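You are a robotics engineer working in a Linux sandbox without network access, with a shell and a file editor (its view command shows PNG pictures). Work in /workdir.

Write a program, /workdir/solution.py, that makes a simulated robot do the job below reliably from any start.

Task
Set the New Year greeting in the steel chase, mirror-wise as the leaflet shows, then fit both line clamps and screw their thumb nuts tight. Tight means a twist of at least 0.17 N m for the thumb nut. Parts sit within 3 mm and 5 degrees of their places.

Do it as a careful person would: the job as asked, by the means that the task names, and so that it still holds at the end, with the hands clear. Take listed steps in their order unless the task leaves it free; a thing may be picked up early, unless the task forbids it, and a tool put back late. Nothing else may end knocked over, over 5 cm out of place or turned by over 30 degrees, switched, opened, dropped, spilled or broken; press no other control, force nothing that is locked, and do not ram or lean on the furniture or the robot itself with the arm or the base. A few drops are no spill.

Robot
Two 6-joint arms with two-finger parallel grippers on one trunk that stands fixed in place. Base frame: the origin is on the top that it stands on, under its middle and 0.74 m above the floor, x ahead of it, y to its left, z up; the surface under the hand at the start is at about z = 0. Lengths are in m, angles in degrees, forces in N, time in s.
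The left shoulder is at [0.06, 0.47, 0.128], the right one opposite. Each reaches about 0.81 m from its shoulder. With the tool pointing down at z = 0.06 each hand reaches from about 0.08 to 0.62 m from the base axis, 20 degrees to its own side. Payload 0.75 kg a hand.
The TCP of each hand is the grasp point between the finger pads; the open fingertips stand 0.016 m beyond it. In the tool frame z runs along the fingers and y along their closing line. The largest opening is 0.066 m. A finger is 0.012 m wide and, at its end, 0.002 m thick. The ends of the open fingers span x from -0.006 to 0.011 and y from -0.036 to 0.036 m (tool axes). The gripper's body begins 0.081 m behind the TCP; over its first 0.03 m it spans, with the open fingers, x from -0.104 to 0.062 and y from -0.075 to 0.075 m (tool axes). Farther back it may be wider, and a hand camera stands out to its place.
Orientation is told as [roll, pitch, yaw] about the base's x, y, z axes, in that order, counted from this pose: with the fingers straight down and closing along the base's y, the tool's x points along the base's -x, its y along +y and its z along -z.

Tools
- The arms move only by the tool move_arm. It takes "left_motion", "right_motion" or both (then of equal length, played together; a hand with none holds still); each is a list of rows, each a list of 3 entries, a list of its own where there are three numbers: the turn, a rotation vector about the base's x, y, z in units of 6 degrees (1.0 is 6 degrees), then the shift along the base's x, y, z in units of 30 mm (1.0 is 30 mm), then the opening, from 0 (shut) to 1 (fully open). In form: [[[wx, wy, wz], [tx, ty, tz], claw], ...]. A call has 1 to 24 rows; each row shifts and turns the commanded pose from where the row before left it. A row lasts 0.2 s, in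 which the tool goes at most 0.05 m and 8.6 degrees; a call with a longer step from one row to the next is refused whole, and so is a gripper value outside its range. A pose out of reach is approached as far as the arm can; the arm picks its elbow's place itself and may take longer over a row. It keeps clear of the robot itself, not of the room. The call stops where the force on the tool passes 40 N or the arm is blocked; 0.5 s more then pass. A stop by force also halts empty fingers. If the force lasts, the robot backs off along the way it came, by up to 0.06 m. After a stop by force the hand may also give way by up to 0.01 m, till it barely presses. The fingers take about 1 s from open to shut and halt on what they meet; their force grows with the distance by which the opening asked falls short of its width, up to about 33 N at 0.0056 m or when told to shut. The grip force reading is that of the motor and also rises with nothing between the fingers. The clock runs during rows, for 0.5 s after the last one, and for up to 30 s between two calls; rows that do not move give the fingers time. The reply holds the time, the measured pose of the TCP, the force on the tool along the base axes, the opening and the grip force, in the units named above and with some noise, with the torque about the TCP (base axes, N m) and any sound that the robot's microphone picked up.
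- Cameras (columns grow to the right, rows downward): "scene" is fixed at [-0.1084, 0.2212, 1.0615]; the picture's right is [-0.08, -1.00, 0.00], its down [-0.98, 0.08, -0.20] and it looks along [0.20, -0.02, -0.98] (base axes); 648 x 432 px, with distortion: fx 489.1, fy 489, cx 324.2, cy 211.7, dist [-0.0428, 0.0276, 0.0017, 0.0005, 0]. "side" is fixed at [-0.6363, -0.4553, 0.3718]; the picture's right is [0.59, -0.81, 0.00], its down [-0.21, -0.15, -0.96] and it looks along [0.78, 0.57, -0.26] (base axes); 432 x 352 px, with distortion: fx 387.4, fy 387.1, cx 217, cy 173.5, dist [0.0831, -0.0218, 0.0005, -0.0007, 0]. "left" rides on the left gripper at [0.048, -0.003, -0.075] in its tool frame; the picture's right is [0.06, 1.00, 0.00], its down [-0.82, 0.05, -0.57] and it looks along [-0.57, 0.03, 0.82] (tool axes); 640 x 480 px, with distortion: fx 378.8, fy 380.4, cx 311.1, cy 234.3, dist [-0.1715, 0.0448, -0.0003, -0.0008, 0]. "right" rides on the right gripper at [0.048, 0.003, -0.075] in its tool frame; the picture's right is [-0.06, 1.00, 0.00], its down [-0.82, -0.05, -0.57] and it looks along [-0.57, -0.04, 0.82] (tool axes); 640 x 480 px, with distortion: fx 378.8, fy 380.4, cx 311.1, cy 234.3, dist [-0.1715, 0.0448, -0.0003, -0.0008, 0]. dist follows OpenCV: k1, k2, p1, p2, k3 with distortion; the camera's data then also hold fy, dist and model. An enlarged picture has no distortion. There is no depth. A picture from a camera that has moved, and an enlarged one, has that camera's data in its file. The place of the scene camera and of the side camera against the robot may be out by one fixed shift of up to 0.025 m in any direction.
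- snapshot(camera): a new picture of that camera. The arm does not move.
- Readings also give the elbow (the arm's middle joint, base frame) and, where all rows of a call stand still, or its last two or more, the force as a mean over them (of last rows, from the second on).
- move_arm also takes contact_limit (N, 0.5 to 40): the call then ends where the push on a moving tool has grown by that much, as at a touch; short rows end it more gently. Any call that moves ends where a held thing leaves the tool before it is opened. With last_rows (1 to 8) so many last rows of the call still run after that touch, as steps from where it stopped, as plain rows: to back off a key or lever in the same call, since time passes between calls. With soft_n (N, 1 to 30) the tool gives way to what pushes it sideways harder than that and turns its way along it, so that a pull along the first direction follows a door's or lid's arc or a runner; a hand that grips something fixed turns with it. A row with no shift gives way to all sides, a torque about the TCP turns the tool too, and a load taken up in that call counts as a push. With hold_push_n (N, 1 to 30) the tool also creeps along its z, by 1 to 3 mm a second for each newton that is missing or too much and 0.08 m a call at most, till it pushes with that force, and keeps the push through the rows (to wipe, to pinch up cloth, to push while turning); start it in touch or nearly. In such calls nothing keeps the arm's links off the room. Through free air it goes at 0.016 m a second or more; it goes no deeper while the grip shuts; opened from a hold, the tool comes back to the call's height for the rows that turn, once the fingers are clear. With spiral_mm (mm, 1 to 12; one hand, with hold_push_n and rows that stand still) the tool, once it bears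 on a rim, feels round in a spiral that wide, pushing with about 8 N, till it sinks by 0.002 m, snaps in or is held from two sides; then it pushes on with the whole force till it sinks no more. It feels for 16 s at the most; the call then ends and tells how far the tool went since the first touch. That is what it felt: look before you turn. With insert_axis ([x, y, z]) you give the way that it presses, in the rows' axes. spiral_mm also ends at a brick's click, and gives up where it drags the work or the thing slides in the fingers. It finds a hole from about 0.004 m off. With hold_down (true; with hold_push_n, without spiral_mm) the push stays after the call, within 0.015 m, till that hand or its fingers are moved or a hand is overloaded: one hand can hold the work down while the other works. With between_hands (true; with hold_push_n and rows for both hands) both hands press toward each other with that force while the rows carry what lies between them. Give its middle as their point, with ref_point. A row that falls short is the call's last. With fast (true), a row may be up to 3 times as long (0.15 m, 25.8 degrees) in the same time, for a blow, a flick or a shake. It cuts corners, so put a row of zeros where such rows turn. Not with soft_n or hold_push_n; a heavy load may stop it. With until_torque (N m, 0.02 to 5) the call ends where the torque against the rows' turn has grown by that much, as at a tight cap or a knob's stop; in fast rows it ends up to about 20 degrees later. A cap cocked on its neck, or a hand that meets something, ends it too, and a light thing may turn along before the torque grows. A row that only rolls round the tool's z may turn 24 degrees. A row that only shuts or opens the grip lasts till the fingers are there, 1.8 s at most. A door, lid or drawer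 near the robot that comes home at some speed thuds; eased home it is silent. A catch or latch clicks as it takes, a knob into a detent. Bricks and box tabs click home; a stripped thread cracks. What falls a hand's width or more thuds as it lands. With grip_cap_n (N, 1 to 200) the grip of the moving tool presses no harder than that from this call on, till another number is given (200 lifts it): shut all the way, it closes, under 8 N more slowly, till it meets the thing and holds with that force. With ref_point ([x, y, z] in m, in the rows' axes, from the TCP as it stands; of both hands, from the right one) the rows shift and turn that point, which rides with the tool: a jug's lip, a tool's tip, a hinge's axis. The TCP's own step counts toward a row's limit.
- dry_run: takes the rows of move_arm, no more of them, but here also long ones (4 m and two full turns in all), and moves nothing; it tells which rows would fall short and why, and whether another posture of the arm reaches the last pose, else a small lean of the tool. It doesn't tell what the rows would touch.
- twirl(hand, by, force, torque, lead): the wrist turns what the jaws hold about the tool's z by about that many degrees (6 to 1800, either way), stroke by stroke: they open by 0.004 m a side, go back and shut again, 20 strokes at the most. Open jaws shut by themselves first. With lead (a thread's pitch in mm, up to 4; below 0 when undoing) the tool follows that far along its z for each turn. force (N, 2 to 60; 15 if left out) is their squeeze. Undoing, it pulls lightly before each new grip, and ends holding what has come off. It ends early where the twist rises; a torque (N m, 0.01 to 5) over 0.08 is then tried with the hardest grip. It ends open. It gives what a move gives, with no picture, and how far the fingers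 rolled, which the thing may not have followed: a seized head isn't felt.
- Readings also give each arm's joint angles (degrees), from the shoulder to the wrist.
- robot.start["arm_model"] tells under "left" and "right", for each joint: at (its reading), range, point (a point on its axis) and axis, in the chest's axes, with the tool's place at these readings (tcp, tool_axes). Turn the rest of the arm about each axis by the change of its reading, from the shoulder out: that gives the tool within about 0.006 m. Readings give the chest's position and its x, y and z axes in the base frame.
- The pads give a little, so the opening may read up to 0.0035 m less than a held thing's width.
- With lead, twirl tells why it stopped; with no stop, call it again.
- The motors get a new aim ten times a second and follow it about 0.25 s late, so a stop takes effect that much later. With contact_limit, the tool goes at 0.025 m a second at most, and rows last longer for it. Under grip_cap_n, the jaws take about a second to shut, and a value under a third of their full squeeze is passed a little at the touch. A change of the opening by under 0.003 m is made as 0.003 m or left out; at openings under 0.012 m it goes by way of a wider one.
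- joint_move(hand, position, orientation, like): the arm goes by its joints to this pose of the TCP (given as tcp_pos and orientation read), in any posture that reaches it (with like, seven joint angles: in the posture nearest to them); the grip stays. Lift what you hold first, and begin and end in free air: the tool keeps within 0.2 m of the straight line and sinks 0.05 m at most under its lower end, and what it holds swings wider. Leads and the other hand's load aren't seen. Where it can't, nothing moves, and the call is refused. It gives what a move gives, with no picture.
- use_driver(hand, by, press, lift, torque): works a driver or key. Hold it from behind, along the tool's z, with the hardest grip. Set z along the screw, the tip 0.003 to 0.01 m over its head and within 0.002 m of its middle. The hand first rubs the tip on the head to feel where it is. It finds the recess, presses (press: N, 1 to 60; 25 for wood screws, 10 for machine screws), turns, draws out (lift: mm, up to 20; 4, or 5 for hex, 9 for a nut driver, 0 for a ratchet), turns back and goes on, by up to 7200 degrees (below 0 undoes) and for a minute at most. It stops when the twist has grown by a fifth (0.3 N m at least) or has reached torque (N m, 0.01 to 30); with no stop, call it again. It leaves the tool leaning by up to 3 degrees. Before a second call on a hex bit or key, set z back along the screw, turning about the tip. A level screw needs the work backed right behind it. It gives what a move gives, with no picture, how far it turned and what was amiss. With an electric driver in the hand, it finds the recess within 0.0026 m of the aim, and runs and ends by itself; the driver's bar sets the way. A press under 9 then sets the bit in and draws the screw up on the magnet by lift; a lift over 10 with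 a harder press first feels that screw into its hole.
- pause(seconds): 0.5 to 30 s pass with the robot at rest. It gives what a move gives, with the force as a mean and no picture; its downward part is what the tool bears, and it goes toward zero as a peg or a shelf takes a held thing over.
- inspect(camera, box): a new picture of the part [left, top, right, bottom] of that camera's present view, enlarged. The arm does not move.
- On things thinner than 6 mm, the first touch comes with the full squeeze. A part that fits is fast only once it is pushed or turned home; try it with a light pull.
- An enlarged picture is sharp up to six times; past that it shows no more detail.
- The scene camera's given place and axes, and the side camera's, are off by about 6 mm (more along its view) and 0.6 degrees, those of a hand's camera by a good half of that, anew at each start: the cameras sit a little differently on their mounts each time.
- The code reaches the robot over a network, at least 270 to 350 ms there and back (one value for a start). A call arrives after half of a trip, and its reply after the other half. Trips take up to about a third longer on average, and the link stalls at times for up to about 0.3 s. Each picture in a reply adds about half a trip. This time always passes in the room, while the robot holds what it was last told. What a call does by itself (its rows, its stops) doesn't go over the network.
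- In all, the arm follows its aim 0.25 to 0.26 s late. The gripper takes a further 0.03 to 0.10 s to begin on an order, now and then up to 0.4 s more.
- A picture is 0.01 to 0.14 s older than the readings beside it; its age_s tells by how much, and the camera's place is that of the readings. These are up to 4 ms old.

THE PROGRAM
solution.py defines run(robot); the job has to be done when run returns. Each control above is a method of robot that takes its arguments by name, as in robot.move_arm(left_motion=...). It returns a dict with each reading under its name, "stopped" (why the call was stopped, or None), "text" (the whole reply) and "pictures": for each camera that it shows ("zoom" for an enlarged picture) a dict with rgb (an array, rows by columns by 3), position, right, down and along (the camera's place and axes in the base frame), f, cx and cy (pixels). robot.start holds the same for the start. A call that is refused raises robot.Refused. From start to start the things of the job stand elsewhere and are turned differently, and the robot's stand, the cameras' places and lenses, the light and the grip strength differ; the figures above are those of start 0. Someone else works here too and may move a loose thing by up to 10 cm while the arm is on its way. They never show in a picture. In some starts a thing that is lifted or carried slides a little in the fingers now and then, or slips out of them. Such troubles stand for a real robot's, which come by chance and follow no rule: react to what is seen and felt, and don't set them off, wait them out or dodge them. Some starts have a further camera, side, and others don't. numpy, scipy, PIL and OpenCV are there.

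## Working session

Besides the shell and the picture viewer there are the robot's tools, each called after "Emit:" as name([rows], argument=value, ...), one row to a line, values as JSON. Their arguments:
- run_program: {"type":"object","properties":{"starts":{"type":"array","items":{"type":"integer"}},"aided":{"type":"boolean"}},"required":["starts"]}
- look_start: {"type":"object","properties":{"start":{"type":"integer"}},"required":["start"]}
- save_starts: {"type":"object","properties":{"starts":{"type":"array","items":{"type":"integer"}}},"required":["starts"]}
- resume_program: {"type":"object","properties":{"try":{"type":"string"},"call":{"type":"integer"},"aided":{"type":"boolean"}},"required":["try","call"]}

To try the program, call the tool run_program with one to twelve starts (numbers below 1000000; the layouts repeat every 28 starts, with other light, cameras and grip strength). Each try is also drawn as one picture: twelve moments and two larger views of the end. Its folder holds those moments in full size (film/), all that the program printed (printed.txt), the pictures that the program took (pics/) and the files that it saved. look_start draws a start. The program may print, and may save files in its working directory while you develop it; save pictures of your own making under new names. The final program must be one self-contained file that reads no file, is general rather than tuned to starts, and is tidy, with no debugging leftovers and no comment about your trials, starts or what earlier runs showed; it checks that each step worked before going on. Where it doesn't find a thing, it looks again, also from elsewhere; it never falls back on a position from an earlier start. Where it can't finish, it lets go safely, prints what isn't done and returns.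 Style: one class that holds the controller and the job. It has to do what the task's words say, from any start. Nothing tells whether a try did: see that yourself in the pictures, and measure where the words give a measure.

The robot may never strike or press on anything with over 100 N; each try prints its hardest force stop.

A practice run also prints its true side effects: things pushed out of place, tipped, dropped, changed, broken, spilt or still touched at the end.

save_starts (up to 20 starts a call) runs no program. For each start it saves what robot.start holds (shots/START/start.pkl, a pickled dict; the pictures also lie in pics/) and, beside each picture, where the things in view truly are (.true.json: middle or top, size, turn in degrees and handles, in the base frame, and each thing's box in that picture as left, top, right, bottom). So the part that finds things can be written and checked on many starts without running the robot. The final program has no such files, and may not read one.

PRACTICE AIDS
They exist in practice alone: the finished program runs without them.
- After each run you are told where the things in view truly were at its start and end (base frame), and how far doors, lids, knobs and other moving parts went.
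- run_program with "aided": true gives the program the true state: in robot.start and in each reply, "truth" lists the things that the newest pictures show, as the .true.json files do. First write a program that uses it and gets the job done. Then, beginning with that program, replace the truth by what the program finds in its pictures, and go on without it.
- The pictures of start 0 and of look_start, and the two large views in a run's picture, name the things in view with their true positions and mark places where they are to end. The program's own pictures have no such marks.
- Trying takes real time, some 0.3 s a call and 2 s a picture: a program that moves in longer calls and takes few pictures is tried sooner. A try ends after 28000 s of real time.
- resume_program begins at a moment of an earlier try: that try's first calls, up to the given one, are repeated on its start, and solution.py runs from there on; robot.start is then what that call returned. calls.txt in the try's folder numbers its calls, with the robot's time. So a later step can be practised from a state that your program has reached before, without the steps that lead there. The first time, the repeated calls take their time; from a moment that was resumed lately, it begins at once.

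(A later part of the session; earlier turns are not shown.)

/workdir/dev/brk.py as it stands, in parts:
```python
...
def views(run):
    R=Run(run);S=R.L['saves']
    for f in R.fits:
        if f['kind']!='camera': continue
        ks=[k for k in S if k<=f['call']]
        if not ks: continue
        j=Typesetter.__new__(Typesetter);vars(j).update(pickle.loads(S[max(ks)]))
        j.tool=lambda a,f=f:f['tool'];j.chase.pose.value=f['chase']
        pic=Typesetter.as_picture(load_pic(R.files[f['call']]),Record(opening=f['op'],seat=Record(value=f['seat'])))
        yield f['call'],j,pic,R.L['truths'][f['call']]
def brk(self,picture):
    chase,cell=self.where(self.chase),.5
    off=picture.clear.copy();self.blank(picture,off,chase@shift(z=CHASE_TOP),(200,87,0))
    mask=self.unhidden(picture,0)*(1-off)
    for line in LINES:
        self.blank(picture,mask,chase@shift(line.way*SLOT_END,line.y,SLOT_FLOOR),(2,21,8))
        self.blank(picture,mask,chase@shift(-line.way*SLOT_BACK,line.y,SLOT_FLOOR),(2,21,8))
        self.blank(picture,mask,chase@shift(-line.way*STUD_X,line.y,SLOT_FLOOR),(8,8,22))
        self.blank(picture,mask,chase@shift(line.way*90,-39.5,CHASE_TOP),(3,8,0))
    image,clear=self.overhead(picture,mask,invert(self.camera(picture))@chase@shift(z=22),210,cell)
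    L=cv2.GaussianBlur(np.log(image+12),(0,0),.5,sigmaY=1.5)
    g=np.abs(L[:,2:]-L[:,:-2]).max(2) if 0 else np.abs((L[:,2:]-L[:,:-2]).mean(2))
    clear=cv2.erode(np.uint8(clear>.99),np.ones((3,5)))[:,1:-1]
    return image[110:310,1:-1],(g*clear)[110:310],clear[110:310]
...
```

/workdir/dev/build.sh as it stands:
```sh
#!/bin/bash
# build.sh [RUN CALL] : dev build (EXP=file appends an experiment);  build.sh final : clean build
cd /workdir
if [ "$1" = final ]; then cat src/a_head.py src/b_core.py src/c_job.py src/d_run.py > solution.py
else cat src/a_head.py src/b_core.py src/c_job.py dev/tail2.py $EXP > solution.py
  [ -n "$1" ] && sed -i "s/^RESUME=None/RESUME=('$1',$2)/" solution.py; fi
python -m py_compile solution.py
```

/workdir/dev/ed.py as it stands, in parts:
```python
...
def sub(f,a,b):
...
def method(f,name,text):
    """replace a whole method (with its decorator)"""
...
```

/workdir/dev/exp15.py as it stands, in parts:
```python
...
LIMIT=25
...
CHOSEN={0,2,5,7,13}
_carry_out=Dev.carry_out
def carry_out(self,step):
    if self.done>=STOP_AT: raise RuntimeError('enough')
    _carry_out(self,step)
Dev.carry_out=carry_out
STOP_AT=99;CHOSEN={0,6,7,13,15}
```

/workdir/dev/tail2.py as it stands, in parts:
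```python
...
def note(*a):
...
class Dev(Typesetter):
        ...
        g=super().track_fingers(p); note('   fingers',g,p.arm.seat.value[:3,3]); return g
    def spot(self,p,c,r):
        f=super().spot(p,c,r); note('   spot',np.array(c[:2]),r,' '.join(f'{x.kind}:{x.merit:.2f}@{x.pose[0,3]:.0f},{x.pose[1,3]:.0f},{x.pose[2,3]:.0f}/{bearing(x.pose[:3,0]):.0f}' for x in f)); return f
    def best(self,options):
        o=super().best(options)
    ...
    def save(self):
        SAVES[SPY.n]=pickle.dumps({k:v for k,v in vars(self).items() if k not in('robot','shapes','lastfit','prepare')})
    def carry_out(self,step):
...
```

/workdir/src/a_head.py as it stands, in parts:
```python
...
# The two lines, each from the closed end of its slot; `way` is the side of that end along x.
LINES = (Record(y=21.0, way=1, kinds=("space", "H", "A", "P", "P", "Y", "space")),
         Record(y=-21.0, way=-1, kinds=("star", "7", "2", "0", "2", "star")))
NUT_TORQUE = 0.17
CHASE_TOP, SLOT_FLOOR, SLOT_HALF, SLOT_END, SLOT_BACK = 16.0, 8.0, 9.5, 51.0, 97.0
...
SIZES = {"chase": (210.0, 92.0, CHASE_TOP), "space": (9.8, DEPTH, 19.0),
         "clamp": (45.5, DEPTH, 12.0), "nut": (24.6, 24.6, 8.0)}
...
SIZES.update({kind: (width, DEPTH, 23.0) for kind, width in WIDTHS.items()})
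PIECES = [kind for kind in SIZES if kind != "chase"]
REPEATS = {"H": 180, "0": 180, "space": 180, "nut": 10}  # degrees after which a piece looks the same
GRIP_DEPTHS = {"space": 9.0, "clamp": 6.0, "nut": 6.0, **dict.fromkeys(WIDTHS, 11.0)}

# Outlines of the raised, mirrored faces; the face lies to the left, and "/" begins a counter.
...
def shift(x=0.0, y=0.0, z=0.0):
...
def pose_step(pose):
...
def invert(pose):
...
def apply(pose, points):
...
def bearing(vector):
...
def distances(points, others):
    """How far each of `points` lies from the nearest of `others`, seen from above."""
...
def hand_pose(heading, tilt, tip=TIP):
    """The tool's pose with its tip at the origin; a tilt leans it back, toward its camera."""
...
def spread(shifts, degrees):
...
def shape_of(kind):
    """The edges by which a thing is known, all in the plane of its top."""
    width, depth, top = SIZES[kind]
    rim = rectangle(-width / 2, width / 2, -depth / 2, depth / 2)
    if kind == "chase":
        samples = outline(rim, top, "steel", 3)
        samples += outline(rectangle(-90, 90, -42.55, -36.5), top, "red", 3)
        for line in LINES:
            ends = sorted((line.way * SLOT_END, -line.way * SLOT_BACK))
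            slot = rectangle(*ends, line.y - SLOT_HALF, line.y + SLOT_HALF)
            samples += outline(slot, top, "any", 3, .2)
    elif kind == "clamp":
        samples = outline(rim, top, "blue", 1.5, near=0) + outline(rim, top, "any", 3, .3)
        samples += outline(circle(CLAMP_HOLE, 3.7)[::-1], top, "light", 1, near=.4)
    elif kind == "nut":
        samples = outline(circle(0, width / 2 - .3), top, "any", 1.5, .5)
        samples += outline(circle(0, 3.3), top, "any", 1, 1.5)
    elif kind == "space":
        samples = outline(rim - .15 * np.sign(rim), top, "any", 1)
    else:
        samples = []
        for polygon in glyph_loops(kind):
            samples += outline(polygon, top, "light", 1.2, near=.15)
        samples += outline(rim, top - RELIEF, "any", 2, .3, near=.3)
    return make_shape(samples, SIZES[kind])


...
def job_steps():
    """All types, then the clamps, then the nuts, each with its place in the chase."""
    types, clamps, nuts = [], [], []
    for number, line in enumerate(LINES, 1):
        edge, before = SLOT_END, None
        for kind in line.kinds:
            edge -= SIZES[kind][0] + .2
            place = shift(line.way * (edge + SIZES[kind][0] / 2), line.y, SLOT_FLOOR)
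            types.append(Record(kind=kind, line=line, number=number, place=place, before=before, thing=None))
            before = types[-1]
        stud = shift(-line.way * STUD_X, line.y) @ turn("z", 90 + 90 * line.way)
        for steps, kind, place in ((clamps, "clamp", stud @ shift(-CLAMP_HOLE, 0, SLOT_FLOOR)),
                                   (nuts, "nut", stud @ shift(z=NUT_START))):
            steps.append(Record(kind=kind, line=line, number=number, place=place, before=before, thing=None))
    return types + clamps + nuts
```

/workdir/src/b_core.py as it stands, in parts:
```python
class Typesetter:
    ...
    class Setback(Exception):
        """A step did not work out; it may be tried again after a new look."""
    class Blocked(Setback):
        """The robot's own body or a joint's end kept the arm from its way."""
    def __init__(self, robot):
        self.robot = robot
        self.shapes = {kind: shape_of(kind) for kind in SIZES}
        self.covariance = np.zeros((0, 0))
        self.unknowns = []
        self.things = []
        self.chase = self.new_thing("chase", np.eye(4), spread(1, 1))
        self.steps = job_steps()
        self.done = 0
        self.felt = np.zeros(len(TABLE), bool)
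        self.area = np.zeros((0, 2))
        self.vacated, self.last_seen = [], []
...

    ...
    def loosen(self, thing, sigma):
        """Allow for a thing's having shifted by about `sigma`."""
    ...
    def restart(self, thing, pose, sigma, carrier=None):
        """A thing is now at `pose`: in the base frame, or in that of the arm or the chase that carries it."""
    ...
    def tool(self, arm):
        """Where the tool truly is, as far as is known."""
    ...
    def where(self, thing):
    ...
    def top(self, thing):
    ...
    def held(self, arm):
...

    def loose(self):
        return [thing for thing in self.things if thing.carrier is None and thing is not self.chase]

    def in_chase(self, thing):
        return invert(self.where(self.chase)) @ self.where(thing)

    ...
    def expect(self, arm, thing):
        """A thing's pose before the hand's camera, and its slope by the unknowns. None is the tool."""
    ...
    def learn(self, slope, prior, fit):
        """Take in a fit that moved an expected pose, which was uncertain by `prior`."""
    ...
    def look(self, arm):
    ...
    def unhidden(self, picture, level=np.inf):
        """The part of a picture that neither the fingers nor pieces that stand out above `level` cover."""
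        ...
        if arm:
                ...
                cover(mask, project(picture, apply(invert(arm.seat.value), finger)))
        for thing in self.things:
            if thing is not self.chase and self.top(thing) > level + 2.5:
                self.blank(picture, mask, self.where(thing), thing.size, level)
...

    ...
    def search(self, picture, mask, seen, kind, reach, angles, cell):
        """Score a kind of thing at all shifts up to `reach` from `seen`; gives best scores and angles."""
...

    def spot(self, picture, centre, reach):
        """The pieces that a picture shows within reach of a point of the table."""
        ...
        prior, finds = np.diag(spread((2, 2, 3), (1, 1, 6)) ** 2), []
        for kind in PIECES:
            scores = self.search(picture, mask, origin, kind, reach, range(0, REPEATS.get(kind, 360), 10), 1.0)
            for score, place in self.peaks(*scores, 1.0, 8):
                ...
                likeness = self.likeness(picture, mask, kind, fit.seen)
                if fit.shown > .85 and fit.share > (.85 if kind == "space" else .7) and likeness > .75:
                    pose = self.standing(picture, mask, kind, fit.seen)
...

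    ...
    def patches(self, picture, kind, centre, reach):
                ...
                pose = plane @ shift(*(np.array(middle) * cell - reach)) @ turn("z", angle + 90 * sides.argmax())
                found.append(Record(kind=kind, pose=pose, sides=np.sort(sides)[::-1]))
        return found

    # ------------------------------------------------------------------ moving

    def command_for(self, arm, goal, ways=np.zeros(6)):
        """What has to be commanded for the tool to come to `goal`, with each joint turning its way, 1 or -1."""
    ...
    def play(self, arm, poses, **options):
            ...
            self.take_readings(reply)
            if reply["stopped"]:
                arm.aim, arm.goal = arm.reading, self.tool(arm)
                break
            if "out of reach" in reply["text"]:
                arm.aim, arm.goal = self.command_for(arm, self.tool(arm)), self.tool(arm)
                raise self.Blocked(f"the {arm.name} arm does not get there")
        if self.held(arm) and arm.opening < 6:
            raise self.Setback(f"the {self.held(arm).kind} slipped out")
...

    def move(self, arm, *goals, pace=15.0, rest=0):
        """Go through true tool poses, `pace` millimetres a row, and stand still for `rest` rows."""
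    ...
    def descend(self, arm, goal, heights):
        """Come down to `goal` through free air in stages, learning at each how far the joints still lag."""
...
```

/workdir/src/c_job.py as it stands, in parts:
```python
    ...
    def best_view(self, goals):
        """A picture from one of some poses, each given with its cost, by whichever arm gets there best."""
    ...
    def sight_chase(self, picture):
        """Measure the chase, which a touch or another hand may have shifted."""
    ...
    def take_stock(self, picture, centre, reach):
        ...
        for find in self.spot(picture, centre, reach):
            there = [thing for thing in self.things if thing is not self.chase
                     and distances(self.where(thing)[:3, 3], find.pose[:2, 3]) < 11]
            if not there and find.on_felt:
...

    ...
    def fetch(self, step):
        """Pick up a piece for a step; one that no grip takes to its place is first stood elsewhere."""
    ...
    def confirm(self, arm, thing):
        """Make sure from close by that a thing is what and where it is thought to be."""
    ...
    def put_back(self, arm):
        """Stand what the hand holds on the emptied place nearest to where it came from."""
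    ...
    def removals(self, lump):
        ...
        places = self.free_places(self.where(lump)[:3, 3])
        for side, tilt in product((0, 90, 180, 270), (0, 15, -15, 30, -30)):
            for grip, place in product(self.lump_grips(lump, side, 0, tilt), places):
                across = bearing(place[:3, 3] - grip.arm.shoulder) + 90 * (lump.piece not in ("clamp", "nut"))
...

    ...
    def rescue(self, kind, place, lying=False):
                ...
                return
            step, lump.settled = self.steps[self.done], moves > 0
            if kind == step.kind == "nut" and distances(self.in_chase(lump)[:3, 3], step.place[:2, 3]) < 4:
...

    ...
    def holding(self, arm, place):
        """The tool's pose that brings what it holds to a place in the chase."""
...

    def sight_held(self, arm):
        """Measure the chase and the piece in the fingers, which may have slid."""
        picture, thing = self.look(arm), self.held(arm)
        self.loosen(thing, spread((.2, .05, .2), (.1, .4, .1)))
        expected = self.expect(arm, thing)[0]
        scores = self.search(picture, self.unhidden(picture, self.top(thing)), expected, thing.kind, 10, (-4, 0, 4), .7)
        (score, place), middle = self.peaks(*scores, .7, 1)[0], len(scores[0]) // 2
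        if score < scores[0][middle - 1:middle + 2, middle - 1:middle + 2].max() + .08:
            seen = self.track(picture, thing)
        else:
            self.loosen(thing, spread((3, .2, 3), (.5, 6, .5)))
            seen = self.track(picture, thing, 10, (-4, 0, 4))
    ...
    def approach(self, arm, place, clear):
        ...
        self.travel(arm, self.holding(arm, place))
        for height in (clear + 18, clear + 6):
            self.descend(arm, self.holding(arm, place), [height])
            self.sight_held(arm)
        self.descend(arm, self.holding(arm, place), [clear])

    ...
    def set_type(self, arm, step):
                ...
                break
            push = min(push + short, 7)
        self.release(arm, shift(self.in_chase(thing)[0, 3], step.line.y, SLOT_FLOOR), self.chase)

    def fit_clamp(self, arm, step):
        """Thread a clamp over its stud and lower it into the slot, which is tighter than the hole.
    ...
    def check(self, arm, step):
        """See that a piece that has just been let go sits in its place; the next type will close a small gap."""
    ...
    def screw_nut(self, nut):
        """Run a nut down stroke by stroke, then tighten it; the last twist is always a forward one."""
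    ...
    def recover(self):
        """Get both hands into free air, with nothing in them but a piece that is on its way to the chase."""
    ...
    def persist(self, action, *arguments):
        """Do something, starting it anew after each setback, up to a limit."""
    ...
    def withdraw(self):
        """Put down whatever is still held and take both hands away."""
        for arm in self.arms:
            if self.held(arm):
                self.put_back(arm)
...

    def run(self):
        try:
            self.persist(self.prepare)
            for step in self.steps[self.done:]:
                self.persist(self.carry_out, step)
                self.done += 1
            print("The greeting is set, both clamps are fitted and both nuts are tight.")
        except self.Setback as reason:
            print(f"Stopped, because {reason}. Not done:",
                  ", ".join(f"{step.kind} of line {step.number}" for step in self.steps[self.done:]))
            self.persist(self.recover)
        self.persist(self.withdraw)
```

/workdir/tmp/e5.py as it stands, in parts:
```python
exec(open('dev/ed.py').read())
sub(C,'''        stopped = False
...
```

```bash
cd /workdir; cp -r src tmp/src_v5; cat dev/ed.py; cat dev/brk2.py; python - <<'E'
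exec(open('dev/ed.py').read())
sub(B,'''            if reply["stopped"]:
                arm.aim, arm.goal = arm.reading, self.tool(arm)
                break
            if "out of reach" in reply["text"]:
                arm.aim, arm.goal = self.command_for(arm, self.tool(arm)), self.tool(arm)
                raise self.Blocked(f"the {arm.name} arm does not get there")
''','''            if reply["stopped"] or "out of reach" in reply["text"]:
                arm.aim, arm.goal = self.command_for(arm, self.tool(arm)), self.tool(arm)
                if not reply["stopped"]:
                    raise self.Blocked(f"the {arm.name} arm does not get there")
                break
''')
method(B,'track','''    def seek(self, picture, thing, reach, angles):
        """The pose before the camera at which a thing shows best, within reach of where it is expected."""
        expected, mask = self.expect(picture.arm, thing)[0], self.unhidden(picture, self.top(thing))
        if thing is self.chase:
            return expected @ self.peaks(*self.search(picture, mask, expected, "chase", reach, angles, 2), 2, 1)[0][1]
        peaks = self.peaks(*self.search(picture, mask, expected, thing.kind, reach, angles, .7), .7, 4, 1.5)
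        prior, rated = np.diag(spread((1, .3, 1), (.6, 1.5, .5)) ** 2), []
        for place in [np.eye(4)] + [place for _, place in peaks]:
            fit = self.fit(picture, mask, self.shapes[thing.kind], *[expected @ place] * 2, prior, (4, 3, 2, 2))
            likeness = max(self.likeness(picture, mask, thing.kind, fit.seen), 0)
            rated.append((fit.share * likeness ** 2 - np.linalg.norm(place[:3, 3]) / 100, fit.seen))
        return max(rated, key=lambda pair: pair[0])[1]

    def track(self, picture, thing, reach=0.0, angles=(0,), least=.6):
        """Measure a thing, if need be after a search round where it is expected; tells if it is there."""
        expected, slope = self.expect(picture.arm, thing)
        mask, large = self.unhidden(picture, self.top(thing)), thing is self.chase
        seen = self.seek(picture, thing, reach, angles) if reach else expected
        # An outline that is a little too large or small passes for a nearer or farther thing.
        ray = np.r_[invert(expected)[:3, 3] - (0, 0, thing.size[2]), 0, 0, 0] * .3 / thing.size[:2].min()
        prior = slope @ self.covariance @ slope.T + np.outer(ray, ray) + np.diag(spread(.1, .05) ** 2)
        fit = self.fit(picture, mask, self.shapes[thing.kind], seen, expected, prior, (12, 8) * large + (5, 3, 2, 2))
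        good = (fit.share >= least and fit.shown > (.04 if large and reach < 10 else .15) and fit.surprise < 8
                and (large or self.likeness(picture, mask, thing.kind, fit.seen) > .6))
        if good:
            self.learn(slope, prior, fit)
        return good
''')
method(C,'sight_held','''    def sight_held(self, arm):
        """Measure the chase and the piece in the fingers, which may have slid; tells if the piece was seen."""
        picture, thing = self.look(arm), self.held(arm)
        tops = [apply(pose, (0, 0, thing.size[2]))
                for pose in (self.expect(arm, thing)[0], self.seek(picture, thing, 6, (-4, 0, 4)))]
        slid = distances(tops[0], tops[1][:2]) > 1.2
        self.loosen(thing, spread((2, .2, 2), (.5, 4, .5)) if slid else spread((.2, .05, .2), (.1, .4, .1)))
        seen = self.track(picture, thing, 6, (-4, 0, 4), .4)
        self.sight_chase(picture)
        return seen
''')
sub(C,'''        for height in (clear + 18, clear + 6):
            self.descend(arm, self.holding(arm, place), [height])
            self.sight_held(arm)
''','''        seen = False
        for height in (clear + 18, clear + 6):
            self.descend(arm, self.holding(arm, place), [height])
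            seen |= self.sight_held(arm)
        if not seen:
            raise self.Setback(f"the {self.held(arm).kind} has shifted in the fingers")
''')
sub(C,'''            push = min(push + short, 7)
''','''            push = min(push + short, 7)
        if self.in_chase(thing)[2, 3] > CHASE_TOP - 2.5:
            raise self.Setback(f"the {thing.kind} has come out of the slot")
''')
E
grep -n "self.track(.*chase" src/*.py
```

```text
A,B,C,T='/workdir/src/a_head.py','/workdir/src/b_core.py','/workdir/src/c_job.py','/workdir/dev/tail2.py'
def sub(f,a,b):
    s=open(f).read(); assert s.count(a)==1,(f,a,s.count(a)); open(f,'w').write(s.replace(a,b))
def method(f,name,text):
    """replace a whole method (with its decorator)"""
    import re
    s=open(f).read(); m=re.search(r'(    @staticmethod\n)?    def '+name+r'\(.*?(?=\n    (@staticmethod|def |# ----)|\Z)',s,re.S); assert m,name
    open(f,'w').write(s[:m.start()]+(text.strip('\n')+'\n' if text else '')+s[m.end()+(0 if text else 1):])
import sys;sys.path.insert(0,'/workdir/dev')
from brk import *
for run in sys.argv[1:]:
    hit=[];miss=[];false=[]
    for c,j,pic,T in views(run):
        C=j.where(j.chase)
        if np.linalg.norm(j.tool(0)[:2,3]-C[:2,3])>150 or pic.arm.opening<60: continue
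        S=[np.array(t['centre'])*1e3 for t in T or [] if 'blank' in t['name']]
        S=[s for s in S if (np.abs(apply(invert(C),s)[:2])<(105,46)).all() and distances(s,[j.where(t)[:2,3] for t in j.things if t is not j.chase])>8]
        P=[p for p in j.patches(pic,'space',C[:3,3],110) if (np.abs(apply(invert(C),p.pose[:3,3])[:2])<(115,56)).all()]
        for p in P:
            d=distances(p.pose[:3,3],[s[:2] for s in S]);(hit if d<20 else false).append((c,round(float(d)),*p.sides.round().tolist()))
        for s in S:
            px=project(pic,apply(invert(j.camera(pic)),s));m=cv2.erode(j.unhidden(pic),np.ones((41,41)),borderValue=0)
            if sample(m,px[None,None],0)[0,0]>.99 and distances(s,[p.pose[:2,3] for p in P])>20: miss.append(c)
    print(run,'hit',hit,'\n miss',miss,'\n false',false)
src/c_job.py:79:            if not self.track(picture, self.chase, reach, range(-15, 16, 3) if reach > 10 else (-2, 0, 2)):
src/c_job.py:91:        if not self.track(picture, self.chase, 8, (-3, 0, 3)):
src/c_job.py:93:            if not self.track(picture, self.chase, 130, range(-45, 46, 3), .7):
src/c_job.py:602:        if not self.track(picture, nut, 4, least=.4) and self.in_chase(nut)[2, 3] > NUT_START - 2:
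```

```bash
cd /workdir; python - <<'E'
exec(open('dev/ed.py').read())
sub(A,'''            types.append(Record(kind=kind, line=line, number=number, place=place, before=before, thing=None))
''','''            types.append(Record(kind=kind, line=line, place=place, before=before, thing=None, done=False))
''')
sub(A,'''            steps.append(Record(kind=kind, line=line, number=number, place=place, before=before, thing=None))
''','''            steps.append(Record(kind=kind, line=line, place=place, before=before, thing=None, done=False))
''')
sub(A,'for number, line in enumerate(LINES, 1):','for line in LINES:')
sub(A,'''LINES = (Record(y=21.0, way=1, kinds=("space", "H", "A", "P", "P", "Y", "space")),
         Record(y=-21.0, way=-1, kinds=("star", "7", "2", "0", "2", "star")))''','''LINES = (Record(name="HAPPY", y=21.0, way=1, kinds=("space", "H", "A", "P", "P", "Y", "space")),
         Record(name="2027", y=-21.0, way=-1, kinds=("star", "7", "2", "0", "2", "star")))''')
sub(A,'''PIECES = [kind for kind in SIZES if kind != "chase"]
REPEATS = {"H": 180, "0": 180, "space": 180, "nut": 10}  # degrees after which a piece looks the same
''','''PIECES = [kind for kind in SIZES if kind != "chase"]
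SIZES["slab"] = SIZES["space"][::-1]  # a space that lies flat
REPEATS = {"H": 180, "0": 180, "space": 180, "slab": 180, "nut": 10}  # degrees after which it looks the same
''')
sub(A,'''    elif kind == "space":
        samples''','''    elif kind in ("space", "slab"):
        samples''')
sub(B,"        self.done = 0\n","        self.setbacks = 0\n")
sub(B,'''    def in_chase(self, thing):''','''    def pending(self):
        return [step for step in self.steps if not step.done]

    def in_chase(self, thing):''')
sub(B,"def spot(self, picture, centre, reach):","def spot(self, picture, centre, reach, kinds=PIECES):")
sub(B,"        for kind in PIECES:\n","        for kind in kinds:\n")
sub(B,'''fit.share > (.85 if kind == "space" else .7)''','''fit.share > (.85 if kind in ("space", "slab") else .7)''')
sub(B,'''                found.append(Record(kind=kind, pose=pose, sides=np.sort(sides)[::-1]))
        return found''','''                found.append(Record(kind=kind, pose=pose, sides=np.sort(sides)[::-1]))
        for slab in self.spot(picture, centre, reach, ["slab"] * (kind == "space")):
            if distances(slab.pose[:3, 3], [self.where(thing)[:2, 3] for thing in self.things[1:]]) > 14:
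                found.append(Record(kind=kind, pose=slab.pose, sides=SIZES["slab"][:2]))
        return found''')
sub(C,'''            step, lump.settled = self.steps[self.done], moves > 0''','''            step, lump.settled = self.pending()[0], moves > 0''')
sub(C,'''        for side, tilt in product((0, 90, 180, 270), (0, 15, -15, 30, -30)):
''','''        askew = bearing(-self.in_chase(lump)[0, :2] * (-1, -1))
        for side, tilt in product((0, 90, 180, 270, askew + 90, askew - 90), (0, 15, -15, 30, -30)):
''')
sub(C,'bearing(-self.in_chase(lump)[0, :2] * (-1, -1))','bearing(self.in_chase(lump)[0])')
method(C,'check','''    def check(self, picture, step):
        """See that a piece that has been let go sits in its place; the next type will close a small gap."""
        arm, thing = picture.arm, step.thing
        self.sight_chase(picture)
        if not self.track(picture, thing, 4, (-3, 0, 3)):
            self.move(arm, shift(z=20) @ arm.goal)
            if not self.track(self.look(arm), thing, 4, (-3, 0, 3)):
                self.confirm(arm, thing)
                self.restart(thing, self.in_chase(thing), spread(.5, .5), self.chase)
        follower = next((other.kind for other in self.steps if other.before is step), None)
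        along = {"clamp": 1.5, None: 2.5}.get(follower, 8)
        if (np.abs(pose_step(invert(step.place) @ self.in_chase(thing))) > spread((along, 1.5, 2), 4)).any():
            raise self.Setback(f"the {step.kind} does not sit in its place")

    def review(self, step):
        """Look again at a type that has been set; if it has been upset since, it is to be set anew."""
        above = self.where(step.thing) @ shift(z=45)
        picture = self.best_view((above @ hand_pose(heading, 0), heading % 180 / 90) for heading in range(0, 360, 90))
        if picture:
            step.done = False
            self.loosen(step.thing, spread((2, .3, .3), .5))
            self.check(picture, step)
            step.done = True
''')
method(C,'carry_out','''    def carry_out(self):
        """Do the first step that is not done yet."""
        step = self.pending()[0]
        if not (step.kind == "nut" and step.thing and step.thing.carrier is self.chase):
            arm = next((arm for arm in self.arms if self.held(arm)), None) or self.fetch(step)
            step.thing.misses += 1
            if step.thing.misses > 3:
                self.put_back(arm)
                if step.before and step.kind != "nut":
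                    self.review(step.before)
                raise self.Setback(f"the {step.kind} needs a new grip")
            {"clamp": self.fit_clamp, "nut": self.start_nut}.get(step.kind, self.set_type)(arm, step)
        if step.kind == "nut":
            self.screw_nut(step.thing)
        else:
            self.move(arm, shift(z=32) @ arm.goal)
            self.check(self.look(arm), step)
        step.done = True
''')
method(C,'persist','''    def persist(self, action):
        """Do something, starting it anew after each setback, up to a limit."""
        reasons = []
        while True:
            try:
                if reasons:
                    self.recover()
                return action()
            except (self.Setback, self.robot.Refused) as setback:
                reasons.append(str(setback))
                self.setbacks += 1
                if len(reasons) > 11 or self.setbacks > 70 or sum("to be found" in text for text in reasons) > 1:
                    raise self.Setback(reasons[-1]) from None
''')
method(C,'run','''    def run(self):
        try:
            self.persist(self.prepare)
            while self.pending():
                self.persist(self.carry_out)
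            print("The greeting is set, both clamps are fitted and both nuts are tight.")
        except self.Setback as reason:
            print(f"Stopped ({reason}). Not done:",
                  ", ".join(f"{step.kind} of the line {step.line.name}" for step in self.pending()))
        self.setbacks = 0
        try:
            self.persist(self.withdraw)
        except self.Setback as reason:
            print(f"The hands are not clear ({reason}).")
''')
sub(C,'''        """Put down whatever is still held and take both hands away."""
''','''        """Put down whatever is still held and take both hands away."""
        self.recover()
''')
sub(T,'''    def carry_out(self,step):
        if len(SETBACKS)>LIMIT: raise RuntimeError('too many setbacks')
        self.save(); note('STEP',self.done,step.kind); super().carry_out(step)''','''    @property
    def done(self): return next((i for i,s in enumerate(self.steps) if not s.done),99)
    def carry_out(self):
        if len(SETBACKS)>LIMIT: raise RuntimeError('too many setbacks')
        self.save(); note('STEP',self.done,self.pending()[0].kind); super().carry_out()
    def review(self,step):
        note(' REVIEW',step.kind); super().review(step)''')
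sub(T,'''    def spot(self,p,c,r):
        f=super().spot(p,c,r); note(''','''    def spot(self,p,c,r,*a):
        f=super().spot(p,c,r,*a)
        if f or not a: note(''')
sub(T,'''for x in f)); return f''','''for x in f))
        return f''')
sub(T,"'lastfit','prepare'","'lastfit','prepare','done'")
sub('dev/exp15.py','''def carry_out(self,step):
    if self.done>=STOP_AT: raise RuntimeError('enough')
    _carry_out(self,step)''','''def carry_out(self):
    if self.done>=STOP_AT: raise RuntimeError('enough')
    _carry_out(self)''')
sub('dev/brk.py',"j.tool=lambda","j.shapes={k:shape_of(k) for k in SIZES};j.tool=lambda")
E
dev/build.sh; time python dev/brk2.py 032_start5 032_start13 032_start8 032_start2 2>&1 | cut -c1-900
```

```text
Traceback (most recent call last):
  File "/workdir/dev/brk2.py", line 12, in <module>
    d=distances(p.pose[:3,3],[s[:2] for s in S]);(hit if d<20 else false).append((c,round(float(d)),*p.sides.round().tolist()))
                                                                                                     ^^^^^^^^^^^^^
AttributeError: 'tuple' object has no attribute 'round'. Did you mean: 'count'?
real	0m2.976s
user	0m2.870s
sys	0m0.183s
```

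```bash
cd /workdir; python - <<'E'
exec(open('dev/ed.py').read())
sub(B,'''    def loose(self):
        return [thing for thing in self.things if thing.carrier is None and thing is not self.chase]
''','''    def pieces(self):
        return [thing for thing in self.things if thing is not self.chase]

    def loose(self):
        return [thing for thing in self.pieces() if thing.carrier is None]
''')
sub(B,"for thing in self.things[1:]]","for thing in self.pieces()]")
sub(B,'''        for thing in self.things:
            if thing is not self.chase and self.top(thing) > level + 2.5:''','''        for thing in self.pieces():
            if self.top(thing) > level + 2.5:''')
sub(C,'''            there = [thing for thing in self.things if thing is not self.chase
                     and distances(self.where(thing)[:3, 3], find.pose[:2, 3]) < 11]''','''            there = [thing for thing in self.pieces() if distances(self.where(thing)[:3, 3], find.pose[:2, 3]) < 11]''')
sub('dev/brk2.py','*p.sides.round().tolist()','*np.round(p.sides,1).tolist()')
E
dev/build.sh; time python dev/brk2.py 032_start5 032_start13 032_start8 032_start2 2>&1 | cut -c1-700
```

```text
032_start5 hit [(425, 3, 16.0, 15.5), (425, 6, 19.0, 17.7), (429, 2, 19.0, 17.7), (699, 3, 19.0, 17.7), (751, 3, 19.0, 17.7), (758, 10, 18.0, 8.5), (769, 3, 19.0, 17.7), (983, 4, 16.0, 8.0), (983, 3, 19.0, 17.7), (1264, 3, 19.0, 17.7), (1316, 3, 19.0, 17.7), (1323, 10, 18.5, 9.5), (1334, 3, 19.0, 17.7)] 
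 miss [434, 686, 962, 1251] 
 false []
032_start13 hit [(175, 4, 20.5, 12.5), (187, 4, 24.3, 21.5), (194, 8, 14.5, 10.0), (233, 7, 35.0, 24.5), (446, 3, 25.0, 20.5), (457, 5, 22.2, 11.9), (646, 4, 21.3, 12.7), (658, 5, 22.7, 20.9), (937, 3, 24.0, 19.5), (948, 5, 23.9, 12.1), (1059, 7, 25.5, 12.5), (1111, 6, 27.5, 7.5)] 
 miss [179, 272, 304, 424, 428, 435, 440, 450, 650, 665, 705, 910, 914, 926, 941] 
 false [(304, 55, 19.0, 17.7)]
032_start8 hit [] 
 miss [] 
 false [(280, 1000, 18.5, 17.5), (291, 1000, 18.9, 18.2), (326, 1000, 18.9, 16.8), (330, 1000, 18.5, 17.1), (412, 1000, 18.5, 17.5), (532, 1000, 18.5, 17.1), (594, 1000, 23.1, 12.0), (611, 1000, 15.3, 13.9), (780, 1000, 18.5, 17.5), (789, 1000, 18.5, 9.3), (805, 1000, 18.9, 16.8), (1071, 1000, 18.5, 17.5), (1080, 1000, 14.3, 10.4), (1084, 1000, 18.2, 17.5), (1183, 1000, 17.1, 17.1), (1187, 1000, 17.5, 17.5), (1222, 1000, 18.9, 17.5), (1237, 1000, 23.6, 15.3)]
032_start2 hit [(241, 6, 21.4, 18.5), (277, 7, 19.0, 17.7), (546, 6, 16.0, 15.5), (560, 3, 19.1, 15.1), (582, 6, 20.5, 16.5), (837, 4, 20.0, 19.0), (841, 5, 14.0, 10.0)] 
 miss [245, 345, 469, 555, 567, 629] 
 false [(469, 28, 19.6, 12.0), (567, 21, 20.1, 11.8), (629, 26, 19.5, 10.8)]
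real	1m3.521s
user	0m59.045s
sys	0m2.911s
```

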